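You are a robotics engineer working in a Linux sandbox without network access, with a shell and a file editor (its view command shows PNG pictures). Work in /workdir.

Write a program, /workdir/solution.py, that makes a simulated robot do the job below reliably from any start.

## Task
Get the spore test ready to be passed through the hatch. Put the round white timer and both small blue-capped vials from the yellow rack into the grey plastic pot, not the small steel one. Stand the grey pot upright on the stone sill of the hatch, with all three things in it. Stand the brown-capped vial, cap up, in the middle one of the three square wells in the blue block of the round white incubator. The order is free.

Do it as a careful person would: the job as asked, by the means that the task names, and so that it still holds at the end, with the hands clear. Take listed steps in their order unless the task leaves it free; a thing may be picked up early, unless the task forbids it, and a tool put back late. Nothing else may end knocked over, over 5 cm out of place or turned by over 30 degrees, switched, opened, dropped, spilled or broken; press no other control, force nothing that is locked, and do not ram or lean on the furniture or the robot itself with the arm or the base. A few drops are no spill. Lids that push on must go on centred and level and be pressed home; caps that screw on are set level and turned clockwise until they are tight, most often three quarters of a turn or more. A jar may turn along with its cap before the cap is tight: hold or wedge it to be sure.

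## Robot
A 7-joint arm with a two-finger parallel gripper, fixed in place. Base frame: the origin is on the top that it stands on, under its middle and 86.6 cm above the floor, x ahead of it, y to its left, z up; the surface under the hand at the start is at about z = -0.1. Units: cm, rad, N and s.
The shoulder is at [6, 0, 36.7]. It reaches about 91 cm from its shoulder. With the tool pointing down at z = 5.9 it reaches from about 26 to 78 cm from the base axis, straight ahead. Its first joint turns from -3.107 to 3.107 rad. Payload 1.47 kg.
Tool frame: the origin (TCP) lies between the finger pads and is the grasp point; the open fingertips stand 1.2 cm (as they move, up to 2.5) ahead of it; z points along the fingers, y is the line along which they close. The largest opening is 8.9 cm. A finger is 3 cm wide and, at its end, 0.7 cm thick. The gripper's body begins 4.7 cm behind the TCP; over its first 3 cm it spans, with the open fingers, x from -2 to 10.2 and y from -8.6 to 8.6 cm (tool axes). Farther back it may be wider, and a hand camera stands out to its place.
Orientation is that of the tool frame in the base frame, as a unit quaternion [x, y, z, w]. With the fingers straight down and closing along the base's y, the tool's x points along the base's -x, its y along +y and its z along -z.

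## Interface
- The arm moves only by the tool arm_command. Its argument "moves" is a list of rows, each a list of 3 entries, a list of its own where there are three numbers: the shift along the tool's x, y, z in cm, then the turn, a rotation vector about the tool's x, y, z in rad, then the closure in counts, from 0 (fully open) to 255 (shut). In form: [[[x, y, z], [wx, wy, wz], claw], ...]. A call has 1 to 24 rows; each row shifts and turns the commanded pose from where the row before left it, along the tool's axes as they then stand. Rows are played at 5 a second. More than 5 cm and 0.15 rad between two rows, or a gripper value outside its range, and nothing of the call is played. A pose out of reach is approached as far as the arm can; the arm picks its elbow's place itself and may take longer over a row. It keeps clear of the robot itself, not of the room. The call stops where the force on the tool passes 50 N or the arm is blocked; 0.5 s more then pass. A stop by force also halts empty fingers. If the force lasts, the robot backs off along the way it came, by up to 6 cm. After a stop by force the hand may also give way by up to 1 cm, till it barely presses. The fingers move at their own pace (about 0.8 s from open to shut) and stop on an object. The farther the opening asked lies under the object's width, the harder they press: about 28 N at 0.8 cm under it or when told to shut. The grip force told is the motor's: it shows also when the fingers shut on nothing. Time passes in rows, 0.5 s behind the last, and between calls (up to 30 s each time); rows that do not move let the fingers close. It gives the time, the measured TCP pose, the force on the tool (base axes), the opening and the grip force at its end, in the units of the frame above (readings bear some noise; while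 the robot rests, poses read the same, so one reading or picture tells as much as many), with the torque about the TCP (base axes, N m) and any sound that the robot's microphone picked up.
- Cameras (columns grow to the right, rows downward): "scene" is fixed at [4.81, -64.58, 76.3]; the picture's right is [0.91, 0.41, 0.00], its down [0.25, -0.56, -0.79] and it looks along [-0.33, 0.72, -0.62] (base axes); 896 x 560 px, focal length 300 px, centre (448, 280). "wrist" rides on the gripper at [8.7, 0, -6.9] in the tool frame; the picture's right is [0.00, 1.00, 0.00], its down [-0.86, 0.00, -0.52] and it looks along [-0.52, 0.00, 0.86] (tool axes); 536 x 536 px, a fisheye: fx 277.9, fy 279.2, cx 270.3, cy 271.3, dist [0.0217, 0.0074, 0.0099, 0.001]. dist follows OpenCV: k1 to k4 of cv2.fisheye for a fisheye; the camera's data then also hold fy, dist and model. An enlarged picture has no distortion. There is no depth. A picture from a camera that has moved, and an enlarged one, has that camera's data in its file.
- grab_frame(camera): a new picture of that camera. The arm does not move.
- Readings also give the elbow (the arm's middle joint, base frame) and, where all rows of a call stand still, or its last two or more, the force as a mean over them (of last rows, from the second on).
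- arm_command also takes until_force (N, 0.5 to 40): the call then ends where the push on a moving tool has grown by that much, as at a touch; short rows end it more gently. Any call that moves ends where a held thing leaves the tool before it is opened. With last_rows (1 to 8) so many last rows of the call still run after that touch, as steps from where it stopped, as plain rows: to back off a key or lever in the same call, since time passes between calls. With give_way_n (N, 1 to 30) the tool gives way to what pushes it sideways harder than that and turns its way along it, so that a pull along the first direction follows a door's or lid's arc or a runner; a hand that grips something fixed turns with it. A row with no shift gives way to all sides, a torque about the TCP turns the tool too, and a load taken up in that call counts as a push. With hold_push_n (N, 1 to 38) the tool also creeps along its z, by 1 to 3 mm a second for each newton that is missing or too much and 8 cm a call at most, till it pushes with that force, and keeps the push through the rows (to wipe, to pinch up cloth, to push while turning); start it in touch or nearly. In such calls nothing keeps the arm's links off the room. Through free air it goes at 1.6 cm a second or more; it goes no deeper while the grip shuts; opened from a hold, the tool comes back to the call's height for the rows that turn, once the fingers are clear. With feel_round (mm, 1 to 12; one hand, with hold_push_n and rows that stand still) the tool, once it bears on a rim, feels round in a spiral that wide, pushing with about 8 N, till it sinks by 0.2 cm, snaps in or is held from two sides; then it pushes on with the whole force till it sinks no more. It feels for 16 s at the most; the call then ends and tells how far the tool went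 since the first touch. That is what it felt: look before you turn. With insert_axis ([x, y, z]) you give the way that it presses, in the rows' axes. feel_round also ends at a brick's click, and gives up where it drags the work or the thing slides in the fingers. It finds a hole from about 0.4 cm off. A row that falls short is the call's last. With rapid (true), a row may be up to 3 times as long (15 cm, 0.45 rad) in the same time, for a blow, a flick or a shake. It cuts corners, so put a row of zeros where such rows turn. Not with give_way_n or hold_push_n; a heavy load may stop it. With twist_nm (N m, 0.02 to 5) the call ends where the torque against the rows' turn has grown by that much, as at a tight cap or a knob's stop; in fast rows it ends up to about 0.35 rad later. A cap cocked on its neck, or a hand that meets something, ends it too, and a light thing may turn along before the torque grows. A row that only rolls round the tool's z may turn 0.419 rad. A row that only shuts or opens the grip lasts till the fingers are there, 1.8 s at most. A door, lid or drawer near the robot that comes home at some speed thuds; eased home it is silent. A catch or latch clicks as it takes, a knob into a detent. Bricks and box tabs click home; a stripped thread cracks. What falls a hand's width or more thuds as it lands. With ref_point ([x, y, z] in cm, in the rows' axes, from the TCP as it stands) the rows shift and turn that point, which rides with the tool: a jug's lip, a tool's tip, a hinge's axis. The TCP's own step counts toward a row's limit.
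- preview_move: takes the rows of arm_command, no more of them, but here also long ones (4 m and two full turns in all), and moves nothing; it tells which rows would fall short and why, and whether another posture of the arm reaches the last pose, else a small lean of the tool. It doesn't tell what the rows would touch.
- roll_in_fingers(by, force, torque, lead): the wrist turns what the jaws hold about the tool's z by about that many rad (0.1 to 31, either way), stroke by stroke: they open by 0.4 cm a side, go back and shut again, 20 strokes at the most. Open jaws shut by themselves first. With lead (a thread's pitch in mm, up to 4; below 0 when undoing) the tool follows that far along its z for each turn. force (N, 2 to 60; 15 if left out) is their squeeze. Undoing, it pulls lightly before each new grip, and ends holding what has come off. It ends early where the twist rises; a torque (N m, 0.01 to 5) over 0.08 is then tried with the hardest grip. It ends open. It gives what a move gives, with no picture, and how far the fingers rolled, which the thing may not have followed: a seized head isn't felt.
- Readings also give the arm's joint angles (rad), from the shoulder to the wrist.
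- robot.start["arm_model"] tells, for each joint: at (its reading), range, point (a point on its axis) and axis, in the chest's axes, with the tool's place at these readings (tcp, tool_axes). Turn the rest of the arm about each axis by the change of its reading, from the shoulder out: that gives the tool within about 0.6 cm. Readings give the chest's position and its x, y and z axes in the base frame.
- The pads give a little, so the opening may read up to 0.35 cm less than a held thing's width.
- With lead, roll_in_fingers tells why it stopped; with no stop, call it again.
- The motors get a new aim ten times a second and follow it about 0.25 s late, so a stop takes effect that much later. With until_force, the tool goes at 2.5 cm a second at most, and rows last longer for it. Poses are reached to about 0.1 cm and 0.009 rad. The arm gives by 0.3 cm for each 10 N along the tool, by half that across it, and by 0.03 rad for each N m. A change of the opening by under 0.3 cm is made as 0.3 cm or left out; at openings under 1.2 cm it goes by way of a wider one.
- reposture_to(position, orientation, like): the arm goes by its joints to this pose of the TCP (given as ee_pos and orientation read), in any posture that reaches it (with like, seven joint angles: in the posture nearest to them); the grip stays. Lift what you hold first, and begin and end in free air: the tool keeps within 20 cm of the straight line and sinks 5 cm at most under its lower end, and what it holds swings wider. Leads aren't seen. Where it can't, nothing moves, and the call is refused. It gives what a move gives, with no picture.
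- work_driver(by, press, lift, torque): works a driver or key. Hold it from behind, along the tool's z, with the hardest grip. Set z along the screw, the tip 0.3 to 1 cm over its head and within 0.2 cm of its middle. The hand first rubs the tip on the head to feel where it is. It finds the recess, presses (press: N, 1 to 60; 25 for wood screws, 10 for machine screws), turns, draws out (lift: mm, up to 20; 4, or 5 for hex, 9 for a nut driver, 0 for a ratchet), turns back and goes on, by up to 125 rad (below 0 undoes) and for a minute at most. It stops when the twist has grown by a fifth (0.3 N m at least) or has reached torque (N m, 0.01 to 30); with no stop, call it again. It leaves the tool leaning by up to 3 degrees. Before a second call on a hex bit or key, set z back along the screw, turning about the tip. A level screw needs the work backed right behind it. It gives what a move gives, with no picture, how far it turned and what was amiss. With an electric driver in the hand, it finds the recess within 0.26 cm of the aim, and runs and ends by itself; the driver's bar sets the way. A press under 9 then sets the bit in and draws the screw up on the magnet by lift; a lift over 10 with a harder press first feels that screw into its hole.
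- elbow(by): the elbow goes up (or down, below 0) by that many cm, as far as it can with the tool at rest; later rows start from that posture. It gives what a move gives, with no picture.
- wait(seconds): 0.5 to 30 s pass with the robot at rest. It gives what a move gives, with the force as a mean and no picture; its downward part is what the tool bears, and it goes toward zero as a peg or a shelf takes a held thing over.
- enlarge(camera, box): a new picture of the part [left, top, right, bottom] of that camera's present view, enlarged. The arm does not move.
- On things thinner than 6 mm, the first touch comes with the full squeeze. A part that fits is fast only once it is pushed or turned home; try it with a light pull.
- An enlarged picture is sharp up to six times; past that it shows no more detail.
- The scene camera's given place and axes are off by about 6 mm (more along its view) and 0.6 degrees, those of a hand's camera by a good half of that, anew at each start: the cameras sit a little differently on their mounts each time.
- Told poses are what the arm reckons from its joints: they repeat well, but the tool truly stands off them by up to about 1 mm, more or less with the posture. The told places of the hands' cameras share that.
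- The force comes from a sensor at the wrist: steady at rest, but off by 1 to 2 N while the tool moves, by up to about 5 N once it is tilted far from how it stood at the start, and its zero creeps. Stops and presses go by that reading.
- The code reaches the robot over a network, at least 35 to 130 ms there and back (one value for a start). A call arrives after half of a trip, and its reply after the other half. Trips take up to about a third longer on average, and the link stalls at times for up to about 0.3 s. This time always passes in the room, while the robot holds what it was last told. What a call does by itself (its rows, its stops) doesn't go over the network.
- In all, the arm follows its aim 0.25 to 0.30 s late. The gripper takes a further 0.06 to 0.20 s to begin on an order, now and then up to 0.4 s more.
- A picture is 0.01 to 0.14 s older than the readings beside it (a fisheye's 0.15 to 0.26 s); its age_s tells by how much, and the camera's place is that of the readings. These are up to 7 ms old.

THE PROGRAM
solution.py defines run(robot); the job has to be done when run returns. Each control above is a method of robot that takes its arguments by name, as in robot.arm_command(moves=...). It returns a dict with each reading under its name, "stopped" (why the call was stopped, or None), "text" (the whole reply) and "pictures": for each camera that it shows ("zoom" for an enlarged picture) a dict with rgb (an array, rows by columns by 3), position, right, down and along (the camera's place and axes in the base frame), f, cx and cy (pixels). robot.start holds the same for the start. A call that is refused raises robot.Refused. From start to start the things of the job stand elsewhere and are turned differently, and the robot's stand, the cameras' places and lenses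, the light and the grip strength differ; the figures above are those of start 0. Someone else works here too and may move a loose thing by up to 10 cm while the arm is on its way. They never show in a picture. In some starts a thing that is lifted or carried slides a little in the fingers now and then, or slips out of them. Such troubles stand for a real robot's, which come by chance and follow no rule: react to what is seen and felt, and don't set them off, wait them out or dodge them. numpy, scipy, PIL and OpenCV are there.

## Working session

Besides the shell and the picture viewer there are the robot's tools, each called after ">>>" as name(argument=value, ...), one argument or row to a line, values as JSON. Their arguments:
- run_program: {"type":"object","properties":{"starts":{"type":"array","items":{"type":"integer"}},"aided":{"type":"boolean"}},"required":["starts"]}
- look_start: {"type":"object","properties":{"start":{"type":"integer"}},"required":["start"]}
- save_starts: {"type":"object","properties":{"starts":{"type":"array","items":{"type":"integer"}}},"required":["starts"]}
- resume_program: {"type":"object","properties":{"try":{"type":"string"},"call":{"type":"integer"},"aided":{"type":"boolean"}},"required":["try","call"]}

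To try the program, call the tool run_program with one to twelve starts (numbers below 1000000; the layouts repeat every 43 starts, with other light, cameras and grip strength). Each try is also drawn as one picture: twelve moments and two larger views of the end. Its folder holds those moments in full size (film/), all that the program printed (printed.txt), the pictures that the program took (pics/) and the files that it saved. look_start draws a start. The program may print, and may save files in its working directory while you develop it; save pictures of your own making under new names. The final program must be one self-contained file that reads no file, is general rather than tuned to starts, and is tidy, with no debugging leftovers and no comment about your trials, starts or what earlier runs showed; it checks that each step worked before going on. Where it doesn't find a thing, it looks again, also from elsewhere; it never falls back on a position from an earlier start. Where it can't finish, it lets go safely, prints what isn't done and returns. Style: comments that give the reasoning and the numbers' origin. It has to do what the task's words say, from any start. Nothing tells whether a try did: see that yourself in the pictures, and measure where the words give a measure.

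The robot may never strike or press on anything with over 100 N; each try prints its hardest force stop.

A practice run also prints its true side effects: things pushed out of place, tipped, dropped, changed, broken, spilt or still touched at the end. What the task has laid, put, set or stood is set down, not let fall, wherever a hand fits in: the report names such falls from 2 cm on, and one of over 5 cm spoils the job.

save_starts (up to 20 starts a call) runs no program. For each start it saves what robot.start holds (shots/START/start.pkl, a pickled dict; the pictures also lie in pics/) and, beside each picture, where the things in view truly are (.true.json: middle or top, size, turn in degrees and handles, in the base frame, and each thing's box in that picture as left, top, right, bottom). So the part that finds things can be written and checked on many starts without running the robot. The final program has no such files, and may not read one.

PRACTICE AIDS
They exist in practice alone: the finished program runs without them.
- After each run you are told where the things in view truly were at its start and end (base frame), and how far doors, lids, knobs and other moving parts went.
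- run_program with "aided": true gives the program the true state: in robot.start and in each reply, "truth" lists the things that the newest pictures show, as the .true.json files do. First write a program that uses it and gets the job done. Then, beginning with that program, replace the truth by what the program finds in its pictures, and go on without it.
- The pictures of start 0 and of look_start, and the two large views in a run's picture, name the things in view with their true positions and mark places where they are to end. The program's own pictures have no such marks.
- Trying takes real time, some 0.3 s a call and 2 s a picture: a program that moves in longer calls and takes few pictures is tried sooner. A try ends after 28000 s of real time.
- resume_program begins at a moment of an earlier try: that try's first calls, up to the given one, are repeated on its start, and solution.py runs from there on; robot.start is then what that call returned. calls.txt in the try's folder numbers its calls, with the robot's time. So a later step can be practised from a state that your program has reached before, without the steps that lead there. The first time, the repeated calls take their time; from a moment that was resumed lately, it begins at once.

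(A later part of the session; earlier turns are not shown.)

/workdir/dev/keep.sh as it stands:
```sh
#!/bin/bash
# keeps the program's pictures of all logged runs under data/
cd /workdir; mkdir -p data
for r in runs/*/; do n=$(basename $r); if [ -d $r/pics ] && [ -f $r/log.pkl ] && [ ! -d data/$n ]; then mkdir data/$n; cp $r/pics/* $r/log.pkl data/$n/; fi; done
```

```bash
cd /workdir && dev/keep.sh; cat src/10_arm.py src/20_hand.py
```

```text
# ---------------------------------------------------------------------------- the arm's shape

CAMERA = np.array([8.7, 0.0, -6.9])                     # the hand camera, in the tool's frame


def fingertip(opening):
    """How far the fingertips stand ahead of the TCP: 1.2 open, 2.5 shut, on 5.5 cm cranks."""
    return np.sqrt(5.5 ** 2 - (opening / 2 - 0.9) ** 2) - 3.0


def hand_balls(opening):
    """The hand as rows of (x, y, z, radius, room wanted round it), in the tool's frame."""
    balls = []
    # A finger is 3 cm wide; it is 0.7 thick at its end and thickens toward the knuckle.
    for back, thick in ((0, 0.7), (1.2, 0.7), (2.4, 1.1), (3.5, 1.6), (4.6, 2.6), (6.0, 4.1)):
        for x, y, side in itertools.product((-1.5, 0, 1.5), (0, thick), (-1, 1)):
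            balls.append((x, side * (opening / 2 + y), fingertip(opening) - back, 0, 0.5))
    for y in (-3.2, 0, 3.2):
        balls += [(0, y, -6.7, 2.1, 1.0), (0, 0.6 * y, -10.5, 3.3, 1.5)]           # body
    balls += [(0, y, -7.0, 1.5, 1.0) for y in (-opening / 2 - 2.7, opening / 2 + 2.7)]  # knuckles
    balls += [(8.7, 0, -7.0, 2.4, 1.5), (6.2, 0, -10.5, 1.2, 1.5),                 # camera, strut
              (-4.2, 0, -11.5, 2.4, 1.5)]                                          # box at the back
    return np.array(balls, float)


class Arm:
    """Kinematics, for many postures at once, from the model that the robot gives."""

    def __init__(self, start):
        model = start["arm_model"]
        chest, axes = np.array(start["chest position"]), np.array(start["chest axes"])
        self.rest, self.range = np.array(model["at"]), np.array(model["range"])
        self.points = np.array(model["point"]) @ axes + chest
        self.axes = unit(np.array(model["axis"]) @ axes)
        self.tcp = np.array(model["tcp"]) @ axes + chest
        self.tool = Rotation.from_matrix((np.array(model["tool_axes"]) @ axes).T).as_matrix()
        self.shoulder = self.points[0]

    def forward(self, q):
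        """TCP, tool axes, and a point and the axis of every joint, for postures q (n, 7)."""
        axes, shift = np.tile(np.eye(3), (len(q), 1, 1)), np.zeros((len(q), 3))
        points, lines = [], []
        for point, axis, angle in zip(self.points, self.axes, (q - self.rest).T):
            points.append(axes @ point + shift)
            lines.append(axes @ axis)
            axes = axes @ turn(np.outer(angle, axis))
            shift = points[-1] - axes @ point
        return axes @ self.tcp + shift, axes @ self.tool, np.stack(points, 1), np.stack(lines, 1)

    def solve(self, place, axes, seed=None):
        """Postures with the elbow up for these poses, and whether each is comfortably reached."""
        if seed is None:
            bearing = azimuth(place - self.shoulder)
            seed = np.tile([0, 0.3, 0, 2.3, 0, 0.5, 0], (len(place), 1))
            seed[:, 0] = bearing
            seed[:, 6] = wrap(bearing - azimuth(np.cross(UP, axes[:, :, 1])))
        q = seed.copy()
        # The spare freedom goes to keeping joints 3 and 5 near zero: the arm stays in one
        # upright plane, and its elbow away from the hatch.
        pull = np.array([0, 0, 1.0, 0, 0.1, 0, 0])
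        for _ in range(30):
            tcp, tool, points, lines = self.forward(q)
            twist = Rotation.from_matrix(axes @ tool.transpose(0, 2, 1)).as_rotvec()
            miss = np.hstack([place - tcp, 20 * twist])         # 20 cm weigh as much as a radian
            jacobian = np.concatenate([np.cross(lines, tcp[:, None] - points), 20 * lines], 2)
            step = np.linalg.solve(jacobian @ jacobian.transpose(0, 2, 1) + np.diag(pull + 0.3),
                                   jacobian @ miss[..., None] - (pull * q)[..., None])[..., 0]
            size = np.abs(step).max(1, keepdims=True)
            if size.max() < 2e-3:
                break
            q = np.clip(q + step * 0.4 / np.maximum(size, 0.4), *self.range.T)
        spare = np.minimum(q - self.range[:, 0], self.range[:, 1] - q).min(1)
        # The arm is stretched out when joint 4 reads 0.4.
        return q, (np.linalg.norm(miss, axis=1) < 0.2) & (spare > 0.06) & (q[:, 3] > 0.65)

    def balls(self, q, hand):
        """The moving parts of the robot as balls: centres (n, m, 3), radii and room wanted."""
        tcp, tool, points, lines = self.forward(q)
        links = [(points[:, 2] - s * lines[:, 2], 6.5) for s in (0, 8)]              # upper arm
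        links += [(points[:, 3] + s * lines[:, 3], 5.5) for s in (-4.5, 4.5)]        # elbow
        links += [(points[:, 4] - s * lines[:, 4], 5.3) for s in range(5, 36, 5)]    # forearm
        links += [(points[:, 5] + s * lines[:, 5], 4.5) for s in (-3, 3)]            # wrist
        links += [(points[:, 6] - s * lines[:, 6], 4.2) for s in (0, 5, 10.5)]       # flange
        centres = np.concatenate([tcp[:, None] + hand[:, :3] @ tool.transpose(0, 2, 1),
                                  np.stack([centre for centre, _ in links], 1)], 1)
        return (centres, np.r_[hand[:, 3], [radius for _, radius in links]],
                np.r_[hand[:, 4], np.full(len(links), 3.0)])


# ---------------------------------------------------------------------------- what is in the way
# An obstacle is a function that gives the distance of points from it (below 0 inside).

def corner_distance(beyond):
    return np.linalg.norm(np.maximum(beyond, 0), axis=-1) + np.minimum(beyond.max(-1), 0)


def box(low, high, origin=(0, 0, 0), yaw=0.0):
    middle, half = np.add(high, low) / 2, np.subtract(high, low) / 2
    axes = turn(yaw * UP)
    return lambda p: corner_distance(np.abs((p - origin) @ axes - middle) - half)


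def floor(height):
    return lambda p: p[..., 2] - height


def post(top, radius):
    """An upright cylinder that ends at the point `top`."""
    return lambda p: corner_distance(np.stack(
        [np.linalg.norm(p[..., :2] - top[:2], axis=-1) - radius, p[..., 2] - top[2]], -1))


# The robot's own stand, in the base frame: the plate, the foot under it, the column and the mast.
STAND = [box((-24, -13.2, 7.0), (13.8, 21.7, 10.0)), post(np.array([0, 0, 7.0]), 12.5),
         post(np.array([6, 0, 11.0]), 6.4), post(np.array([6, 0, 30.0]), 4.8),
         post(np.array([-17, 14, 150.0]), 4.5)]


class Hatch:
    """`corner` lies on the counter's level, under the sill's front edge at the right-hand jamb.
    The hatch's own x runs along the wall to the right, its y into the hatch."""

    def __init__(self, corner, yaw):
        self.corner, self.yaw, self.axes = corner, yaw, turn(yaw * UP)

    def inward(self, p):
        return (p - self.corner) @ self.axes

    def outward(self, p):
        return np.asarray(p, float) @ self.axes.T + self.corner

    def bears(self, pot):
        x, y, z = self.inward(pot.foot)
        return (pot.axis[2] > 0.99 and abs(z - SILL_HEIGHT) < 1
                and -HATCH_WIDTH + 8 < x < -8 and POT_FOOT + 2 < y < SILL_DEPTH - POT_FOOT)

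    def obstacles(self):
        far = 200
        return [box(low, high, self.corner, self.yaw) for low, high in (
            ((-far, -far, -far), (far, far, -SLACK)),
            ((-far, -SPLASHBACK, -far), (far, SILL_DEPTH, SILL_HEIGHT)),
            ((0, 0, -far), (far, SILL_DEPTH, far)),
            ((-far, 0, -far), (-HATCH_WIDTH, SILL_DEPTH, far)),
            ((-far, 1, SASH_HEIGHT), (far, 8, far)),
            ((END_WALL, -far, -far), (far, 0, far)))]


# ---------------------------------------------------------------------------- moving

WIDE_OPEN = 8.88
NO_LOAD = np.zeros((0, 5))
Way = namedtuple("Way", "index stops axes posture merit")


def tightness(centres, radii, wanted, obstacles):
    """For each set of balls, the narrowest gap as a share of the room wanted there (at most 1)."""
    gap = np.min([distance(centres) for distance in obstacles], 0) - radii
    return np.minimum((gap / wanted).min(-1), 1)


class Hand:
    """Long moves go by the joints along a checked route, short ones in straight rows."""

    def __init__(self, robot):
        self.robot, self.arm = robot, Arm(robot.start)
        self.reading = robot.start
        self.place, self.axes = self.measured()         # the pose last commanded
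        self.claw = 0
        self.load = NO_LOAD                             # the held thing as balls, in the tool's frame
        self.level = None                               # the tool's direction that must stay upright

    def measured(self):
        return (np.array(self.reading["ee_pos"]),
                Rotation.from_quat(self.reading["orientation"]).as_matrix())

    @property
    def opening(self):
        return self.reading["opening"]

    @property
    def posture(self):
        return np.array(self.reading["joint angles"])

    def note(self, reply, place, axes):
        """Keeps the readings; gives the reason if the move was cut short."""
        self.reading = reply
        self.place, self.axes = self.measured() if reply["stopped"] else (place, axes)
        return reply["stopped"]

    def settle(self):
        """The arm follows 0.3 s late and a picture is up to 0.26 s old: let both catch up."""
        self.reading = self.robot.wait(seconds=0.5)

    def grip(self, opening):
        claw, self.claw = self.claw, int(round(np.clip((WIDE_OPEN - opening) / WIDE_OPEN, 0, 1) * 255))
        if claw != self.claw:
            self.note(self.robot.arm_command(moves=[[[0, 0, 0], [0, 0, 0], self.claw]]), self.place, self.axes)

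    def slide(self, place, axes=None, speed=8.0, **limits):
        """A straight line at `speed` cm/s.  Gives the reason if it was cut short."""
        place, axes = np.array(place, float), self.axes if axes is None else axes
        shift, swing = place - self.place, Rotation.from_matrix(self.axes.T @ axes).as_rotvec()
        count = int(max(1, np.ceil(np.linalg.norm(shift) * 5 / speed), np.ceil(np.linalg.norm(swing) / 0.08)))
        for first in range(0, count, 24):               # five rows a second, 24 to a call
            rows, at, held = [], self.place, self.axes
            for _ in range(min(24, count - first)):
                rows.append([(shift @ held / count).tolist(), (swing / count).tolist(), self.claw])
                at, held = at + shift / count, held @ turn(swing / count)
            stopped = self.note(self.robot.arm_command(moves=rows, **limits), at, held)
            if stopped:
                return stopped
        return None

    def best_way(self, stops, axes, cost, obstacles, opening):
        """Picks one of n ways of straight lines through `stops` (n, k, 3), each with the tool's
        axes (n, 3, 3) fixed.  Gives None if none is in reach and free."""
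        # The hand's place is known without the posture, so it sorts out most ways cheaply.
        balls = hand_balls(opening)
        lowest = stops[np.arange(len(stops)), stops[..., 2].argmin(1)]
        room = tightness(lowest[:, None] + balls[:, :3] @ axes.transpose(0, 2, 1), *balls[:, 3:].T, obstacles)
        live = np.argsort(cost - room)[:240]
        live = live[room[live] > 0]
        first = q = None
        for k in range(stops.shape[1]):
            if not len(live):
                return None
            goal, reached = self.arm.solve(stops[live, k], axes[live], q)
            if q is None:
                first = q = goal
            for share in np.linspace(0.2, 1, 5) if k else [1]:
                room[live] = np.minimum(room[live], tightness(*self.arm.balls(q + share * (goal - q), balls), obstacles))
            good = reached & (np.abs(goal - q).max(1) < 0.9) & (room[live] > 0)
            live, first, q = live[good], first[good], goal[good]
        if not len(live):
            return None
        # Liked best: the arm in one upright plane, and a wrist that needn't turn far.
        merit = (room[live] - cost[live] - np.abs(first) @ [0, 0, 0.2, 0, 0.1, 0, 0.02]
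                 - 0.01 * np.abs(first - self.posture).sum(1))
        best = merit.argmax()
        return Way(live[best], stops[live[best]], axes[live[best]], first[best], merit[best])

    def route(self, goal, obstacles):
        """Postures that lead to `goal`, for a move that runs evenly in all joints between them."""
        # Such moves are fast and feel little, so they want a centimetre more room.  And as a thing
        # may be unseen or moved, they keep above all things if their two ends allow it.
        start, balls = self.posture, np.vstack([hand_balls(self.opening) + [0, 0, 0, 0, 1], self.load])
        centres, radii, wanted = self.arm.balls(np.array([start, goal]), balls)
        obstacles = obstacles + [floor(min((centres[..., 2] - radii - wanted).min(), ABOVE_ALL))]
        bases = start + np.linspace(0, 1, 4)[:, None] * (goal - start)
        tcp, tool, _, _ = self.arm.forward(bases)
        if self.level is not None:
            tool = turn(np.cross(tool @ self.level, UP)) @ tool
        tcp[:, 2] = max(tcp[0, 2], tcp[-1, 2])
        outward = heading(azimuth(tcp - self.arm.shoulder))
        offsets = list(itertools.product((0, 3, 7, 13), (0, -16, -8, 8)))
        vias, reached = self.arm.solve(np.vstack([tcp + up * UP + out * outward for up, out in offsets]),
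                                       np.tile(tool, (len(offsets), 1, 1)), np.tile(bases, (len(offsets), 1)))
        nodes = np.vstack([start, goal, vias[reached]])
        at_nodes = tightness(*self.arm.balls(nodes, balls), obstacles)
        keep = (at_nodes > 0.3) | (np.arange(len(nodes)) < 2)
        nodes, at_nodes = nodes[keep], at_nodes[keep]
        span = np.linalg.norm((nodes[:, None] - nodes) * [1, 1, 1, 1, 0.5, 0.5, 0.3], axis=-1)
        cost, checked = span + 0.4, set()
        while True:                                     # legs are only checked once they look best
            total, before = dijkstra(cost, indices=0, return_predecessors=True)
            if not total[1] < 500:
                return []
            path = [1]
            while path[0] != 0:
                path.insert(0, before[path[0]])
            fresh = [leg for leg in zip(path, path[1:]) if leg not in checked]
            if not fresh:
                return nodes[path[1:]]
            for a, b in fresh:
                q = nodes[a] + np.linspace(0, 1, int(8 + 50 * span[a, b]))[:, None] * (nodes[b] - nodes[a])
                room = tightness(*self.arm.balls(q, balls), obstacles).min()
                cost[a, b] += 10 * (1 - room) + 1000 * (room < min(0.3, at_nodes[[a, b]].min() - 0.1))
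                if self.level is not None:
                    slant = np.arccos(np.clip((self.arm.forward(q)[1] @ self.level)[:, 2], -1, 1))
                    cost[a, b] += 40 * max(0, slant.max() - 0.08)
                checked.add((a, b))

    def swing(self, q, pose=None, splits=3):
        """Evenly in all joints to the posture q, in which the tool has `pose`.  The robot only
        keeps to that way while the tool sinks by under 5 cm and strays by under 20, so a leg that
        comes near those limits, or is refused, is taken in halves; an eighth is as good as straight."""
        shares = np.linspace(0, 1, 21)[:, None]
        postures = self.posture + shares * (q - self.posture)
        path, tools, _, _ = self.arm.forward(postures)
        place, axes = pose or (path[-1], tools[-1])
        stray = np.linalg.norm(path - path[0] - shares * (path[-1] - path[0]), axis=1).max()
        reply = None
        if not splits or (stray < 15 and path[:, 2].min() > path[[0, -1], 2].min() - 3.5):
            with contextlib.suppress(self.robot.Refused):
                reply = self.robot.reposture_to(position=place.tolist(), like=q.tolist(),
                                                orientation=Rotation.from_matrix(axes).as_quat().tolist())
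        if reply is None and splits:
            self.swing(postures[10], None, splits - 1)
            self.swing(q, pose, splits - 1)
            return
        stopped = self.note(reply, place, axes) if reply else self.slide(place, axes)
        if stopped:
            raise Trouble(f"a move didn't get there ({stopped})")

    def travel(self, way, obstacles):
        """To the first stop of `way`.  Tells whether there was a route."""
        route = self.route(way.posture, obstacles)
        for k, via in enumerate(route, 1):
            self.swing(via, (way.stops[0], way.axes) if k == len(route) else None)
        return len(route) > 0
```

View /workdir/runs/025_start18/film.png

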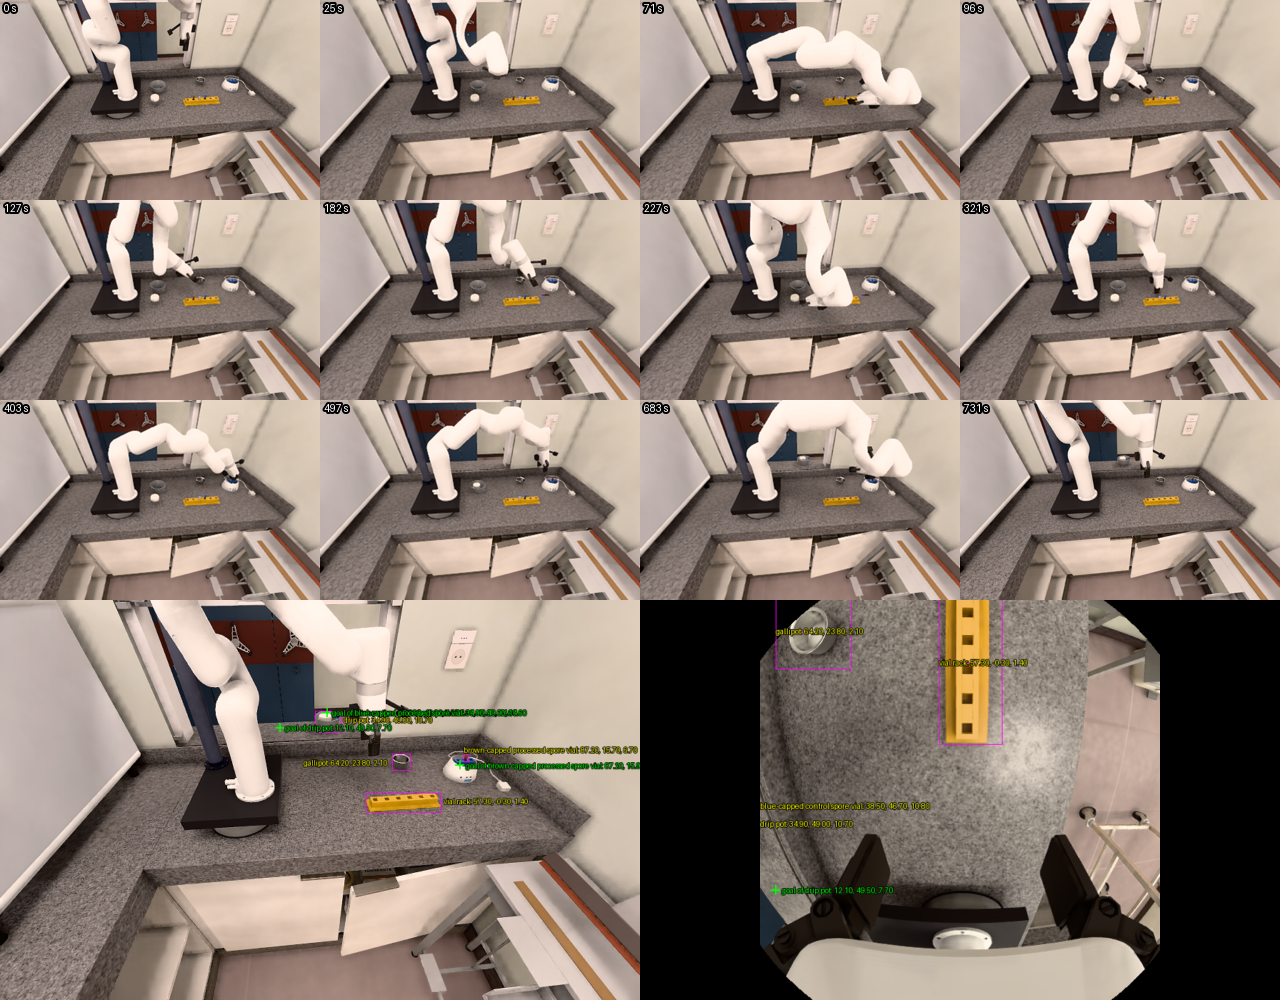

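```bash
cd /workdir && cat src/30_view.py src/35_room.py src/38_fit.py
```

```text
# ---------------------------------------------------------------------------- pictures

def blur(image, sigma):
    return cv2.GaussianBlur(image, (0, 0), sigma)


class View:
    """A picture with its camera.  `fix` corrects the camera's told place and axes (three shifts
    and three turns along its own axes); `screens` are convex sets of points that block the sight."""

    def __init__(self, picture, fix=np.zeros(6), screens=()):
        self.rgb = picture["rgb"]
        self.focal = np.array([picture["f"], picture.get("fy", picture["f"])])
        self.centre = np.array([picture["cx"], picture["cy"]]) - 0.5    # told from a pixel's corner
        self.bend = np.r_[1, picture["dist"]] if picture.get("model") == "fisheye" else None
        self.told_place = np.array(picture["position"], float)
        self.told_axes = Rotation.from_matrix(
            np.column_stack([picture["right"], picture["down"], picture["along"]])).as_matrix()
        self.correct(fix)

        clear = np.ones(self.rgb.shape[:2], np.uint8)
        if self.bend is not None:                       # the fisheye's corners are dark
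            rows, columns = np.indices(clear.shape)
            clear[np.hypot(columns - self.centre[0], rows - self.centre[1]) > 1.14 * self.focal[0]] = 0
        for points in screens:
            outline = np.clip(self.project(points), -1e4, 1e4).astype(np.int32)
            cv2.fillConvexPoly(clear, cv2.convexHull(outline), 0)
        self.clear = cv2.erode(clear, np.ones((5, 5)), borderValue=0).astype(np.float32)

        # In logarithms, shade is a shift of all three colours, and a colour cast a shift of each.
        # Most of any picture here is grey stone, so its paler pixels give the cast.
        self.colour = np.log(self.rgb.astype(np.float32) + 8)
        self.glare = self.rgb.max(-1) > 245
        tint = (self.colour - self.colour.mean(-1, keepdims=True))[(self.clear > 0) & ~self.glare][::15]
        pale = tint[np.ptp(tint, axis=1) < 0.45]
        if len(pale) > 100:
            self.colour -= np.median(pale, 0)
        self.shade = self.colour.mean(-1)
        self.smooth = blur(self.rgb.astype(np.float32), 0.6)
        self.masks = {"clear": self.clear}

    def correct(self, fix):
        self.place = self.told_place + self.told_axes @ fix[:3]
        self.axes = self.told_axes @ turn(fix[3:6])

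    def mask(self, look):
        """Where the picture has this look, from 0 to 1; 0 where the hand hides it."""
        if look not in self.masks:
            self.masks[look] = self.find(look) * self.clear
        return self.masks[look]

    def find(self, look):
        if look == "plain":                             # against the speckled stone's roughness
            fine = blur(np.abs(blur(self.shade, 0.9) - blur(self.shade, 2.5)), 1.2)
            rough = cv2.medianBlur(np.uint8(np.minimum(2000 * fine, 255)), 7).astype(np.float32)
            return np.clip(2 - 3 * rough / max(np.median(rough[self.clear > 0]), 1), 0, 1)
        # Colours go by the log ratios of red, green and blue.  The share of red over green in
        # the warmth is about 0.2 on the rack and 0.5 on the brown cap; the vials' brown middles
        # are far darker than that cap.
        red, green, blue = cv2.split(blur(self.colour, 0.7))
        warm, light = red - blue, self.shade - np.median(self.shade[self.clear > 0])
        if look == "yellow":
            return (green - blue > 0.55) & (red - green > -0.1) & (red - green < 0.33 * warm)
        if look == "brown":                             # overexposure washes it out
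            return ((warm > np.where(self.glare, 0.22, 0.4)) & (light > -1.1)
                    & (red - green > 0.32 * warm) & (red - green < 0.8 * warm))
        if look == "blue":                              # a blue cap's top also pales with the lamp's sheen
            return (warm < np.interp(self.rgb[..., 2], (170, 220), (-0.55, -0.28))) & (red - green < 0.2 * warm)
        if look == "purple":
            return (red - green > 0.15) & (blue - green > 0.35)
        # White is far lighter than the stone; in the hand's shadow it is at least smoother.
        return np.maximum(light > 0.4, self.mask("plain") * (light > 0.1)) * (np.abs(warm) < 0.35)

    def bent(self, angle):
        return angle * np.polynomial.polynomial.polyval(angle ** 2, self.bend)

    def project(self, points):
        seen = (points - self.place) @ self.axes
        if self.bend is None:
            scale = 1 / np.maximum(seen[..., 2], 1e-3)
        else:
            aside = np.maximum(np.hypot(seen[..., 0], seen[..., 1]), 1e-9)
            scale = self.bent(np.arctan2(aside, seen[..., 2])) / aside
        return seen[..., :2] * scale[..., None] * self.focal + self.centre

    def rays(self, pixels):
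        flat = (pixels - self.centre) / self.focal
        if self.bend is not None:
            aside = np.maximum(np.linalg.norm(flat, axis=-1, keepdims=True), 1e-9)
            angles = np.linspace(0, 1.5, 500)
            flat = flat * np.tan(np.interp(aside, self.bent(angles), angles)) / aside
        return unit(np.concatenate([flat, np.ones_like(flat[..., :1])], -1)) @ self.axes.T

    def onto(self, pixels, height):
        """Where the rays of these pixels meet the level plane at `height`."""
        rays = self.rays(pixels)
        return self.place + rays * (height - self.place[2]) / np.minimum(rays[..., 2:], -1e-3)

    def sample(self, points, *images):
        """The images' values where the points (rows, columns, 3) show; 0 outside the picture."""
        pixels = np.clip(self.project(points), -9, 9999).astype(np.float32)
        return [cv2.remap(image, pixels, None, cv2.INTER_LINEAR) for image in images]


def hand_screens(opening):
    """What the hand hides from its own camera, as convex sets of points in the tool's frame."""
    half, tip = opening / 2, fingertip(opening)
    finger = [(half - 0.1, tip + 0.1), (half + 0.9, tip + 0.1), (half + 1.4, tip - 3.6), (half - 0.1, tip - 3.6)]
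    linkage = [(half - 0.1, tip - 3.0), (half + 1.6, tip - 3.0), (half + 3.8, tip - 6.0), (5.5, -8), (0.8, -5)]
    parts = [[(x, side * y, z) for x in (-1.6, 1.6) for y, z in part]
             for part in (finger, linkage) for side in (-1, 1)]
    body = [(x, y, z) for x, z in ((2.1, -4.7), (2.1, -8), (-2, -4.7)) for y in np.linspace(-5, 5, 7)]
    return [np.array(part, float) for part in parts + [body]]


class Eyes:
    def __init__(self, robot, hand):
        self.robot, self.hand = robot, hand
        self.fix = np.zeros(6)
        self.first, self.first_pose = View(robot.start["pictures"]["wrist"]), hand.measured()

    def view(self, picture, screens):
        place, axes = self.hand.measured()
        return View(picture, self.fix, [place + part @ axes.T for part in hand_screens(self.hand.opening)]
                    + list(screens))

    def snap(self, screens=()):
        self.hand.settle()
        return self.view(self.robot.grab_frame(camera="wrist")["pictures"]["wrist"], screens)

    def zoom(self, point, size, screens=()):
        """An enlarged picture, `size` cm wide at `point`."""
        self.hand.settle()
        place, axes = self.hand.measured()
        # The camera rides on the hand, so the first picture tells where in it the point shows.
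        same = self.first_pose[0] + self.first_pose[1] @ ((point - place) @ axes)
        half = np.clip(self.first.focal[0] * size / 2 / np.linalg.norm(same - self.first.place), 45, 200)
        middle = np.clip(self.first.project(same), half, np.array(self.first.rgb.shape[1::-1]) - half)
        reply = self.robot.enlarge(camera="wrist", box=[int(v) for v in np.r_[middle - half, middle + half]])
        return self.view(reply["pictures"]["zoom"], screens)

    def look(self, point, size, screens=()):
        """Enlarging pays only for small things: a wide box comes out coarser than the fisheye."""
        return self.zoom(point, size, screens) if size else self.snap(screens)


# ---------------------------------------------------------------------------- finding the room

def level_grid(low, high, step, height):
    x, y = np.meshgrid(np.arange(low[0], high[0], step), np.arange(low[1], high[1], step))
    return np.dstack([x, y, np.full_like(x, height)])


def stone_matches(views, counter):
    """Spots of the counter's speckle that two views share, as rows of (view, view, pixel, pixel).
    Laid onto the counter, the views differ only by small shifts."""
    step, half, reach = 0.1, 20, 14                     # patches of 4 cm, sought within 1.4 cm
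    middle = np.mean([view.place for view in views], 0)
    grid = level_grid(middle - 36, middle + 36, step, counter)
    plans = []
    for view in views:
        shade, clear = view.sample(grid, view.shade, view.clear)
        steep = unit(view.place - grid)[..., 2] > 0.55
        coarse = np.abs(blur(shade, 3) - blur(shade, 8))
        even = coarse < 6 * np.median(coarse[steep & (clear > 0.9)])     # no edge of a thing
        usable = cv2.erode(np.uint8(steep & even & (clear > 0.9)), np.ones((2 * half + 1,) * 2), borderValue=0)
        plans.append((np.clip(blur(shade, 1) - blur(shade, 4), -0.12, 0.12), usable))

    def patch(image, row, column, size):
        return image[row - size:row + size + 1, column - size:column + size + 1]

    def vertex(before, at, after):
        return (before - after) / (2 * (before - 2 * at + after) - 1e-9)

    found, spots = [], range(half + reach, len(grid) - half - reach - 1, 35)
    for (a, (plan_a, usable_a)), (b, (plan_b, usable_b)) in itertools.combinations(enumerate(plans), 2):
        for row, column in itertools.product(spots, spots):
            if usable_a[row, column] and usable_b[row, column]:
                match = cv2.matchTemplate(patch(plan_b, row, column, half + reach),
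                                          patch(plan_a, row, column, half), cv2.TM_CCOEFF_NORMED)
                _, best, _, (x, y) = cv2.minMaxLoc(match)
                if best > 0.55 and 0 < x < 2 * reach and 0 < y < 2 * reach:
                    shift = np.array([x - reach + vertex(*match[y, x - 1:x + 2]),
                                      y - reach + vertex(*match[y - 1:y + 2, x]), 0])
                    spot = grid[row, column]
                    found.append([a, b, *views[a].project(spot), *views[b].project(spot + step * shift)])
    return np.array(found)


def calibrate(views):
    """The hand camera's true mount (see View.correct) and the counter's height: those for which
    all views put each speckle in the same place.  Gives None if the views share too few."""
    # Each view has a small error of its own, as the tool stands up to 1 mm off its told pose.
    own_error = np.array([0.04, 0.04, 0.04, 0.002, 0.002, 0.002])
    height = np.mean([view.place[2] for view in views])
    guess = np.zeros(7 + 6 * len(views))                # the robot stands on the counter
    for _ in range(2):
        matches = stone_matches(views, guess[6])
        if len(matches) < 40:
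            return None
        which = matches[:, :2].astype(int)
        sights = np.array([[views[k].rays(pixel) @ views[k].axes for k, pixel in zip(pair, row[2:].reshape(2, 2))]
                           for pair, row in zip(which, matches)])

        def misses(guess):
            for view, own in zip(views, guess[7:].reshape(-1, 6)):
                view.correct(guess[:6] + own * own_error)
            places = np.array([view.place for view in views])[which]
            rays = (np.array([view.axes for view in views])[which] @ sights[..., None])[..., 0]
            spots = places + rays * (guess[6] - places[..., 2:]) / rays[..., 2:]
            apart = (spots[:, 0] - spots[:, 1])[:, :2] / (height - guess[6])
            return np.r_[apart.ravel() / 0.002, 0.5 * guess[7:]]        # a match is good to 0.001 rad

        guess = least_squares(misses, guess, loss="cauchy", x_scale="jac").x
        misses(guess)
    return guess[:6], guess[6]


def find_hatch(views, counter, bearing):
    """At the sill's height the pale wall meets the dark splashback in one straight line, from the
    room's corner to the hatch.  Its direction and its end place the hatch."""
    step, size = 0.25, 640
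    middle = np.mean([view.place for view in views], 0)
    grid = level_grid(middle - size * step / 2, middle + size * step / 2 - 1e-6, step, counter + SILL_HEIGHT)
    rise, count = np.zeros((2, size, size), np.float32), 0.5
    for view in views:
        shade, clear = view.sample(grid, view.shade, view.clear)
        clear = cv2.erode(clear, np.ones((9, 9)))
        wall, = view.sample(grid + 2.5 * UP, view.mask("plain"))
        rise += clear * wall * np.tanh(np.array(np.gradient(blur(shade, 2))) / 0.1)     # a step of about 0.5
        count = count + clear
    rise /= count

    # The line is there along the wall and missing along the sill.
    along = np.arange(-12, END_WALL - 4, step)
    pattern = np.float32([np.where(along > WALL_END[0], 1, -1) / (along > WALL_END[0]).sum()])
    best, best_score = None, 0.2
    for yaw in bearing + np.arange(-0.7, 0.7, 0.007):
        warp = cv2.getRotationMatrix2D((size / 2, size / 2), np.degrees(yaw), 1)
        across = cv2.warpAffine(cv2.addWeighted(rise[0], np.cos(yaw), rise[1], -np.sin(yaw), 0), warp, (size, size))
        _, score, _, (x, y) = cv2.minMaxLoc(cv2.matchTemplate(np.maximum(across, 0), pattern, cv2.TM_CCORR))
        if score > best_score:
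            corner = [(x - size / 2) * step - along[0], (y - size / 2) * step - WALL_END[1], 0]
            best, best_score = Hatch(np.r_[middle[:2], counter] + turn(yaw * UP) @ corner, yaw), score
    return best


# ---------------------------------------------------------------------------- fitting outlines

STRIP = 20                                              # samples to either side of an outline
SCATTER = np.random.default_rng(0).normal(size=(1500, 6))


def shown(view, points, hiders):
    """Which of the points are in the picture, and hidden neither by the hand nor by an obstacle."""
    sights = points + unit(view.place - points) * np.geomspace(0.2, 12, 16)[:, None, None]
    clear = view.sample(points[None], view.clear)[0][0] > 0.9
    return np.all([clear] + [distance(sights).min(0) > -0.03 for distance in hiders], 0)


def edge_strips(thing, view, reach, hiders):
    """Looks for edges across the thing's outline, up to `reach` to either side.  Gives the
    outline's points, the step from sample to sample at each, and the edges' strengths (0 to 1)."""
    points, runs, spacing = thing.outline(view.place)
    visible = shown(view, points, hiders)
    if visible.sum() < 5:
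        return np.zeros((0, 3)), np.zeros((0, 3)), np.zeros((0, 2 * STRIP + 1))
    points, runs = points[visible], runs[visible]
    pixel = np.linalg.norm(view.place - thing.middle) / view.focal[0]
    step = max(reach, 6 * pixel) / STRIP
    steps = step * unit(np.cross(runs, view.place - points))
    # Averaging along the outline evens out the stone's speckle.
    strips = [view.sample(points[:, None] + share * spacing * runs[:, None]
                          + np.arange(-STRIP, STRIP + 1)[:, None] * steps[:, None], view.smooth)[0]
              for share in np.linspace(-0.7, 0.7, 7)]
    strips, width = np.mean(strips, 0), max(1.3, 0.6 * pixel / step)
    edges = np.linalg.norm(gaussian_filter1d(strips, width, axis=1, order=1, mode="nearest"), axis=-1)
    edges *= 2.5 * width / (strips.mean((1, 2))[:, None] + 25)          # now a step's contrast
    return points, steps, edges / (edges.max(1, keepdims=True) + 0.08)


def fit(thing, views, doubt, hiders=(), rounds=4):
    """Moves the thing onto the edges in the views.  `doubt` tells how far it may be off: three
    shifts and three turns.  Gives it with the mean strength of the edges on its outline."""
    def strength(moves, points, steps, edges):
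        # For small moves, each point of the outline slides along its strip in proportion.
        slides = np.hstack([steps, np.cross(points - thing.middle, steps)]) / (steps ** 2).sum(1, keepdims=True)
        hits = np.clip(np.rint(moves @ slides.T + STRIP), 0, 2 * STRIP).astype(int)
        return edges[np.arange(len(edges)), hits].sum(1)

    doubt, gone = np.array(doubt, float), np.zeros(6)
    lever = np.linalg.norm(thing.outline(views[0].place)[0] - thing.middle, axis=1).mean()
    widest = max(doubt[:3].max(), lever * doubt[3:].max())
    hiders = [distance for distance in hiders if distance(thing.middle) < 12 + 2 * lever]
    for scale in 0.45 ** np.arange(rounds + 1):
        own = [thing.distance] if isinstance(thing, Vial) else []        # the cap hides the tube
        strips = [edge_strips(thing, view, 1.3 * scale * widest, hiders + own) for view in views]
        count = sum(len(points) for points, _, _ in strips)
        if count < 12:
            return thing, 0
        if scale < 1.1 * 0.45 ** rounds:                # each view may be off by a millimetre of its own
            return thing, sum(strength(SCATTER[:150] * np.repeat([0.035, 0], 3), *strip).max() for strip in strips) / count
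        move = np.zeros(6)
        for spread in (0.55, 0.25, 0.1):
            tries = np.vstack([move, move + spread * scale * doubt * SCATTER])
            strain = (((gone + tries) / np.maximum(doubt, 1e-9)) ** 2).sum(1)
            move = tries[(sum(strength(tries, *strip) for strip in strips) / count - 0.015 * strain).argmax()]
        thing, gone = thing.moved(move[:3], move[3:]), gone + move


def skin_score(thing, views, hiders):
    """The share of the thing's visible skin that looks as it should, for the look that does best."""
    shares = [0]
    for look in thing.skins:
        hits = []
        for view in views:
            points = thing.skin_points(look, view.place)
            if len(points):
                hits += list(view.sample(points[None], view.mask(look))[0][0][shown(view, points, hiders)])
        shares.append(sum(hits) / max(len(hits), 4))
    return max(shares)


def recognise(guesses, views, doubt, hiders, enough=1.0):
    """The best fit from these guesses that has the thing's outline and its skin, or None.  An
    outline that scores `enough` does without the skin."""
    best = None
    for guess in guesses if views else ():
        thing, score = fit(guess, views, doubt, hiders)
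        skin = skin_score(thing, views, hiders)
        DEBUG.append((score, skin)); thing.q = (score, skin)  # DEBUG
        thing.merit = score + 0.25 * skin
        seen = score >= enough or (score >= thing.least[0] and skin >= thing.least[1])
        if seen and not (best and thing.merit < best.merit + 0.02):
            best = thing
    return best


def find_near(thing, views, hiders, rise=0.15):
    """The thing within about 2 cm of where it was.  An outline that covers only part of it can
    score nearly as well as the right one, so the guesses are spread all round."""
    spread = 0.8 if isinstance(thing, Vial) else 1.4
    guesses = [thing.moved(shift, 0 * UP) for shift in [0 * UP, *(spread * heading(np.arange(6) * np.pi / 3))]]
    rough = recognise(guesses, views, (spread / 2, spread / 2, rise, 0, 0, 0.1), hiders, thing.enough)
    return rough and (recognise([rough], views, (0.2, 0.2, rise, 0, 0, 0.03), hiders, thing.enough) or rough)
DEBUG=[]
```

```bash
cd /workdir && cat src/40_find.py src/45_round.py; cat dev/log.py dev/keep.sh
```

```text
# ---------------------------------------------------------------------------- finding by colour

def blobs(mask, least):
    """The pixels (column, row) of each patch of at least so many."""
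    count, labels, stats, _ = cv2.connectedComponentsWithStats(np.uint8(mask))
    for k in 1 + np.flatnonzero(stats[1:, cv2.CC_STAT_AREA] >= least):
        left, top, width, height = stats[k, :4]
        yield np.argwhere(labels[top:top + height, left:left + width] == k)[:, ::-1] + [left, top]


def rectangle(points):
    """The middle, the short side and the long side of the least rectangle round level points."""
    corners = cv2.boxPoints(cv2.minAreaRect(points[:, :2].astype(np.float32)))
    return corners.mean(0), *sorted(np.diff(corners[:3], axis=0), key=np.linalg.norm)


def find_rack(views, counter):
    """The yellow patch that, laid onto the counter, comes closest to the rack's size."""
    best, least = None, np.inf
    for view in views:
        for pixels in blobs(cv2.morphologyEx(view.mask("yellow"), cv2.MORPH_CLOSE, np.ones((3, 3))), 150):
            middle, short, long = rectangle(view.onto(pixels, counter + RACK_FLOOR))
            centre = np.r_[middle, counter + RACK_TOP]
            misfit = abs(np.linalg.norm(long) - RACK_LENGTH) + 2 * abs(np.linalg.norm(short) - RACK_WIDTH)
            if misfit < min(least, 22) and 20 < np.linalg.norm(centre) < 90:
                best, least = Rack(centre, azimuth(long)), misfit
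    return best


def find_block(views, hatch, hiders):
    """Blue that all views put in one place at the block's height gives the first guess."""
    step = 0.2
    grid = hatch.outward(level_grid((-HATCH_WIDTH, -COUNTER_DEPTH), (END_WALL, 0), step, BLOCK_TOP))
    blue, seen = np.sum([view.sample(grid, view.mask("blue"), view.clear) for view in views], 0)
    guesses = []
    for cells in blobs(cv2.morphologyEx(np.uint8(blue > 0.6 * seen + 0.1), cv2.MORPH_CLOSE, np.ones((7, 7))),
                       0.4 * BLOCK_LENGTH * BLOCK_WIDTH / step ** 2):
        centre, _, long = rectangle(grid[cells[:, 1], cells[:, 0]])
        guesses.append(Block(np.r_[centre, hatch.corner[2] + WELL_FLOOR], azimuth(long)))
    return recognise(guesses, views, (1, 1, 0.3, 0, 0, 0.2), hiders)


def find_spots(views, look, hatch, hiders):
    """Patches of this colour and about a cap's size, placed in space: (votes, point), the surest
    first.  Each patch goes to that point on its ray where most views show such a patch."""
    heights = hatch.corner[2] + np.arange(CAP_RADIUS, SILL_HEIGHT + POT_HEIGHT + 1, 0.15)
    patches = [list(blobs(view.mask(look), 6)) for view in views]
    sizes = [np.zeros(view.clear.shape, np.float32) for view in views]
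    for size, found in zip(sizes, patches):
        for pixels in found:
            size[pixels[:, 1], pixels[:, 0]] = len(pixels)
    images = [(blur(view.mask(look), 1), cv2.dilate(size, np.ones((5, 5)))) for view, size in zip(views, sizes)]

    def area(view, points, pixels):                     # a cap covers 1.1 to 2.2 square cm
        return pixels * (np.linalg.norm(points - view.place, axis=1) / view.focal[0]) ** 2

    found = []
    for view, pixels in ((view, pixels) for view, some in zip(views, patches) for pixels in some):
        points = view.onto(pixels.mean(0), heights[:, None])
        size, (x, y, _) = area(view, points, len(pixels)), hatch.inward(points).T
        keep = ((0.12 < size) & (size < 6) & (-HATCH_WIDTH < x) & (x < END_WALL)
                & (-COUNTER_DEPTH < y) & (y < SILL_DEPTH) & shown(view, points, hiders))
        if keep.any():
            points, size, votes = points[keep], size[keep], 0
            for other, pair in zip(views, images):
                (hit,), (count,) = other.sample(points[None], *pair)
                votes = votes + hit * (area(other, points, count) < 6) - 0.4 * (1 - hit) * shown(other, points, hiders)
            # Seen from one place only, it is taken to lie as low as it can.
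            best = np.flatnonzero(votes > votes.max() - 0.15)
            pick = best[0] if votes.max() < 1.3 else best[len(best) // 2]
            found.append((votes[pick] * min(size[pick], 1) ** 0.5, points[pick]))
    spots = []
    for votes, point in sorted(found, key=lambda spot: -spot[0]):
        if votes > 0.2 and all(np.linalg.norm(point - other) > 1.15 for _, other in spots):
            spots.append((votes, point))
    return spots


def fit_vial(kind, views, near, hatch, hiders):
    """The vial whose cap or purple end is within 3 cm of `near`, from close views.  It may stand,
    lean in a hole by up to 0.35 rad, or lie."""
    caps, ends = ([(votes, spot) for votes, spot in find_spots(views, look, hatch, hiders)
                   if np.linalg.norm(spot - near) < 6] for look in (kind.colour, "purple"))
    leans = [UP, *(UP + 0.3 * heading(np.arange(6) * np.pi / 3))]
    guesses = [kind.under(cap, axis) for _, cap in caps[:4] if np.linalg.norm(cap - near) < 3 for axis in leans][:14]
    for votes, end in ends[:2]:
        guesses += [kind.under(cap, cap - end) for _, cap in caps[:3]
                    if 2 < np.linalg.norm(cap - end) < 5.2 and end[2] < cap[2] + 2.5]
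        if votes > 1.5 and np.linalg.norm(end - near) < 2:
            guesses += [kind(end - 1.2 * axis, axis) for axis in heading(np.arange(16) * np.pi / 8)]
    # A patch of colour lies on the vial's upper side, by more or less.
    guesses = [guess.moved(-down * UP, 0 * UP) for guess in guesses for down in (0.1, 0.7)
               if guess.distance(near) < 2.4 and guess.foot[2] > hatch.corner[2] - 1]
    vial = recognise(guesses, views, np.repeat([0.4, 0.12], 3), hiders)
    # The fit may have latched on to one view alone, or to the wrong end of the cap.
    for _ in range(2):
        if vial:
            lines = [vial.axis] + [unit(vial.cap - view.place) for view in views]
            guesses = [vial] + [vial.moved(off * line, 0 * UP) for line in lines for off in (-0.5, 0.5)]
            vial = recognise(guesses, views, np.repeat([0.2, 0.06], 3), hiders)
    if vial and vial.axis[2] > np.cos(0.13):            # it can't rest at so small a slant
        return recognise([kind.under(vial.cap, UP)], views, np.repeat([0.1, 0], 3), hiders) or vial
    return vial


# ---------------------------------------------------------------------------- finding by shape

def ring_votes(views, grid, step, radius):
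    """For each point of a level grid, how well the views show a circle of `radius` round it with
    something smooth inside.  The speckle's edges point all ways, so their votes cancel."""
    span = np.arange(-int(radius / step) - 3, int(radius / step) + 4) * step
    spot = span + 1j * span[:, None] + 1e-9
    ring, disc = np.exp(-((np.abs(spot) - radius) / step) ** 2), 1.0 * (np.abs(spot) < radius - 0.9)
    ring, disc, double = ring / ring.sum(), disc / disc.sum(), (spot / np.abs(spot)) ** 2
    field, smooth, seen = 0, 0, 0
    for view in views:
        shade, clear, plain = view.sample(grid, view.shade, view.clear, view.mask("plain"))
        clear = cv2.erode(clear, np.ones((5, 5)))
        down, right = np.gradient(blur(shade, 1))
        field = field + clear * (right + 1j * down) ** 2 / (right ** 2 + down ** 2 + 0.03 ** 2)
        smooth, seen = smooth + clear * plain, seen + clear
    votes = cv2.filter2D(field.real, -1, ring * double.real) + cv2.filter2D(field.imag, -1, ring * double.imag)
    return (votes / (cv2.filter2D(seen, -1, ring) + 0.7)
            + 0.2 * cv2.filter2D(smooth, -1, disc) / (cv2.filter2D(seen, -1, disc) + 0.3))


def find_circles(views, hatch, height, radius, hiders):
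    """The middles of level circles so high above the counter or the sill, the plainest first."""
    step, found = 0.25, []
    for level, near, far in ((0, -COUNTER_DEPTH, 0), (SILL_HEIGHT, -SPLASHBACK, SILL_DEPTH)):
        grid = hatch.outward(level_grid((-HATCH_WIDTH, near - radius), (END_WALL, far + radius), step, level + height))
        votes = ring_votes(views, grid, step, radius)
        peaks = (votes == cv2.dilate(votes, np.ones((13, 13)))) & (votes > 0.2)
        for vote, middle in zip(votes[peaks], grid[peaks]):
            core = Thing(middle).rings([(-height / 2, 0.6 * radius)])
            if near < hatch.inward(middle)[1] < far and tightness(core, 0, 1, hiders) > 0:
                found.append((vote, middle))
    return [middle for _, middle in sorted(found, key=lambda circle: -circle[0])]


def find_standing(kind, views, hatch, hiders):
    """A round thing that stands, by its widest circle near the top."""
    height, radius = kind.profile[min(2, len(kind.profile) - 1)]
    guesses = [kind(top - height * UP) for top in find_circles(views, hatch, height, radius, hiders)[:4]]
    return recognise(guesses, views, (0.7, 0.7, 0.4, 0, 0, 0), hiders)


def find_timer(views, hatch, hiders):
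    """It is as tall as it is wide: however it may have fallen, it shows as a circle round some
    point between its middle and that of its dial."""
    standing = find_standing(Timer, views, hatch, hiders)
    if standing and standing.merit > 0.8:
        return standing
    compass = heading(np.arange(12) * np.pi / 6)
    guesses = [Timer(middle - height * axis, axis)
               for middle in find_circles(views, hatch, TIMER_RADIUS, TIMER_RADIUS + 0.5, hiders)[:6]
               for height in (3.2, 4.2) for axis in [*compass, *unit(compass[::2] + UP), -UP]]
    guesses = [guess for guess in guesses if skin_score(guess, views, hiders) > 0.35]
    fallen = recognise(guesses, views, (0.7, 0.7, 0.4, 0.3, 0.3, 0.3), hiders)
    if fallen and (not standing or fallen.merit > standing.merit and fallen.axis[2] < np.cos(0.25)):
        return recognise([fallen], views, np.repeat([0.2, 0.05], 3), hiders)
    return standing

# ---- development harness: logs pictures, finder calls and truth
import pickle, time, sys, copy
np.set_printoptions(precision=2,suppress=True,linewidth=200)
BLUE=['blue-capped control spore vial','blue-capped processed spore vial']; BROWN='brown-capped processed spore vial'
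NAMES={'grey pot':['drip pot'],'timer':['kitchen timer'],'steel pot':['gallipot'],'blue-capped vial':BLUE,'brown-capped vial':[BROWN],'incubator':['incubator middle well']}
T={}; MOVES=[]; SUM=[]; PICS=[]; CALLS=[]; JOB=[None]; GUARD=[False]; DEPTH=[0]
def stack(k=2):
    f=sys._getframe(k); out=[]
    while f and len(out)<9: out.append(f.f_code.co_name); f=f.f_back
    return out
class Log:
    def __init__(s,robot):
        s._r=robot; s.start=robot.start; s.Refused=robot.Refused; s.n=0; s.clock=0
        T.update({t['name']:t for t in robot.start.get('truth') or []})
    def __getattr__(s,n):
        def f(**k):
            try: r=getattr(s._r,n)(**k)
            except s.Refused as e:
                MOVES.append(dict(n=s.n,name=n,args=k,refused=str(e))); SUM.append('R%d'%s.n); raise
            if 'joint angles' in r: MOVES.append(dict(n=s.n+1,name=n,args=k,**{x:r.get(x) for x in ('joint angles','ee_pos','orientation','stopped','ft_force','opening','clock','text')}))
            if n=='reposture_to' and not r['stopped'] and np.abs(np.subtract(r['joint angles'],k['like'])).max()>0.4: print('   POSTURE off',s.n+1,np.subtract(r['joint angles'],k['like']))
            s.n+=1; s.clock=r.get('clock',s.clock); J=JOB[0]
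            if J and J.held: s.busy=[J.held]+J.riders
            for t in r.get('truth') or []:
                o=T.get(t['name'])
                if o and 'centre' in t and t['name']!='dial':
                    d=np.linalg.norm(np.subtract(t['centre'],o['centre']))
                    if d>1.0 and not ('vial' in t['name'] and 'rack' not in t['name'] and t['tilt']<30) and not ('blue' in t['name'] and np.hypot(*np.subtract(t['centre'],T['drip pot']['centre'])[:2])<6) and not any(t['name'] in NAMES[x.name] for x in s.busy): print('   ! %s moved %.1f t=%s call %d'%(t['name'],d,s.clock,s.n),t['centre'],t['tilt'])
                T[t['name']]=dict(t,n=s.n)
            if J and not J.held and r.get('pictures'): s.busy=[]
            snd=[l for l in r['text'].split('\n') if 'sound' in l]
            if (r.get('stopped') and 'as was asked' not in r['stopped']) or snd: print('   [%s] call %d t=%s'%(n,s.n,s.clock),(r['stopped'] or '')[:50],r.get('ft_force'),snd)
            return r
        return f
    busy=[]
def ser(o):
    if isinstance(o,View): return ('view',getattr(o,'index',None),o.place.copy(),o.axes.copy())
    if isinstance(o,type): return ('type',o.__name__)
    if isinstance(o,(Thing,Block,Rack,Hatch)): return ('obj',type(o).__name__,copy.deepcopy(vars(o)))
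    if isinstance(o,list): return ('list',[ser(x) for x in o])
    if hasattr(o,'__self__'): return ('dist',ser(o.__self__))
    if callable(o): return ('closure',{k:copy.deepcopy(c.cell_contents) for k,c in zip(o.__code__.co_freevars,o.__closure__)})
    return ('raw',copy.deepcopy(o))
def tru(kind,n):
    t=T[n]
    if kind is Block: return Block(np.array(t['top'],float),np.radians(t['yaw']))
    c=np.array(t['centre'],float)
    if kind is Timer and 'dial' in T and t['tilt']>8 and T['dial'].get('n')==t.get('n'):
        a=unit(T['dial']['centre']-c); return kind(c-1.75*a,a)
    if t['tilt']>30 and issubclass(kind,Vial):
        a=heading(np.radians(t['yaw'])); return kind(c-2.8*a,a)
    c[2]=t['foot_top_z'][0]; return kind(c)
def nearest(kind,p):
    c=[(n,tru(kind,n)) for n in NAMES[kind.name] if n in T]
    return min(c,key=lambda x:np.linalg.norm(x[1].middle-p)) if c else (None,None)
def guard(name,a,r,who):
    if not T or name in ('find_rack',): return r
    if name=='find_spots':
        if a[1]=='purple': return r
        kind=BlueVial if a[1]=='blue' else BrownVial; add=[]
        for n in NAMES[kind.name]:
            if n in T and not any(np.linalg.norm(p-T[n]['centre'])<3.5 for _,p in r[:WANTED[kind]+3]): print('  MISS spot',n[:16],len(CALLS)-1); add.append((9,tru(kind,n).cap))
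        return add+r if GUARD[0] else r
    kind,near,reach,tol={'find_block':lambda:(Block,0*UP,999,0.8),'find_standing':lambda:(a[0],0*UP,999,0.8),'find_timer':lambda:(Timer,0*UP,999,0.8),'fit_vial':lambda:(a[0],a[2],4.5,0.35),'find_near':lambda:(type(a[0]),a[0].middle,2.0,0.7 if isinstance(a[0],Pot) else 0.45)}[name]()
    n,t=nearest(kind,near)
    if t is None: return r
    if np.linalg.norm(t.middle-near)>reach: t=None
    if (t is None)!=(r is None) or (t and np.linalg.norm(t.middle-r.middle)>tol):
        print('  MISS',name[:8],who,n[:14],len(CALLS)-1,'none' if r is None else 'ghost' if t is None else r.middle-t.middle)
        if GUARD[0]: return t
    return r
def spy(name):
    f0=globals()[name]
    def f(*a):
        DEPTH[0]+=1
        try: r=f0(*a)
        finally: DEPTH[0]-=1
        if DEPTH[0]: return r
        st=stack(); CALLS.append(dict(name=name,args=[ser(x) for x in a],result=ser(r),truth=dict(T),stack=st,n=JOB[0].robot.n))
        return guard(name,a,r,st[1] if st[0]=='confirm' else '')
    globals()[name]=f
for _n in ('find_rack','find_block','find_standing','find_timer','find_spots','fit_vial','find_near'): spy(_n)
def wrap_job():
    take0,view0,go0=Job.take,Eyes.view,Job.let_go
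    def take(s,thing,grip,way):
        take0(s,thing,grip,way); SUM.append('%s %.2f'%(thing.name[:5],s.hand.opening))
    def let_go(s,o):
        SUM.append('dz%.2f;'%(s.in_hand().foot[2]-s.held.foot[2])); go0(s,o)
    def view(s,picture,screens):
        v=view0(s,picture,screens); v.index=len(PICS); J=JOB[0]
        PICS.append(dict(n=J.robot.n,stack=stack(),opening=J.hand.opening,pose=J.hand.measured(),screens=list(screens),held=J.held and (J.held.name,J.grip.foot,J.grip.axis),truth=dict(T),clock=J.robot.clock))
        return v
    Job.take,Eyes.view,Job.let_go=take,view,let_go
wrap_job()
def run(robot):
    t=time.process_time(); L=Log(robot); J=JOB[0]=Job(L)
    try: J.work()
    finally:
        pickle.dump(dict(moves=MOVES,pics=PICS,calls=CALLS,fix=J.eyes.fix,hatch=ser(J.hatch)),open('log.pkl','wb')); print(*SUM,'end t',L.clock,'calls',L.n,'pics',len(PICS),'cpu %.0f'%(time.process_time()-t))
#!/bin/bash
# keeps the program's pictures of all logged runs under data/
cd /workdir; mkdir -p data
for r in runs/*/; do n=$(basename $r); if [ -d $r/pics ] && [ -f $r/log.pkl ] && [ ! -d data/$n ]; then mkdir data/$n; cp $r/pics/* $r/log.pkl data/$n/; fi; done
```

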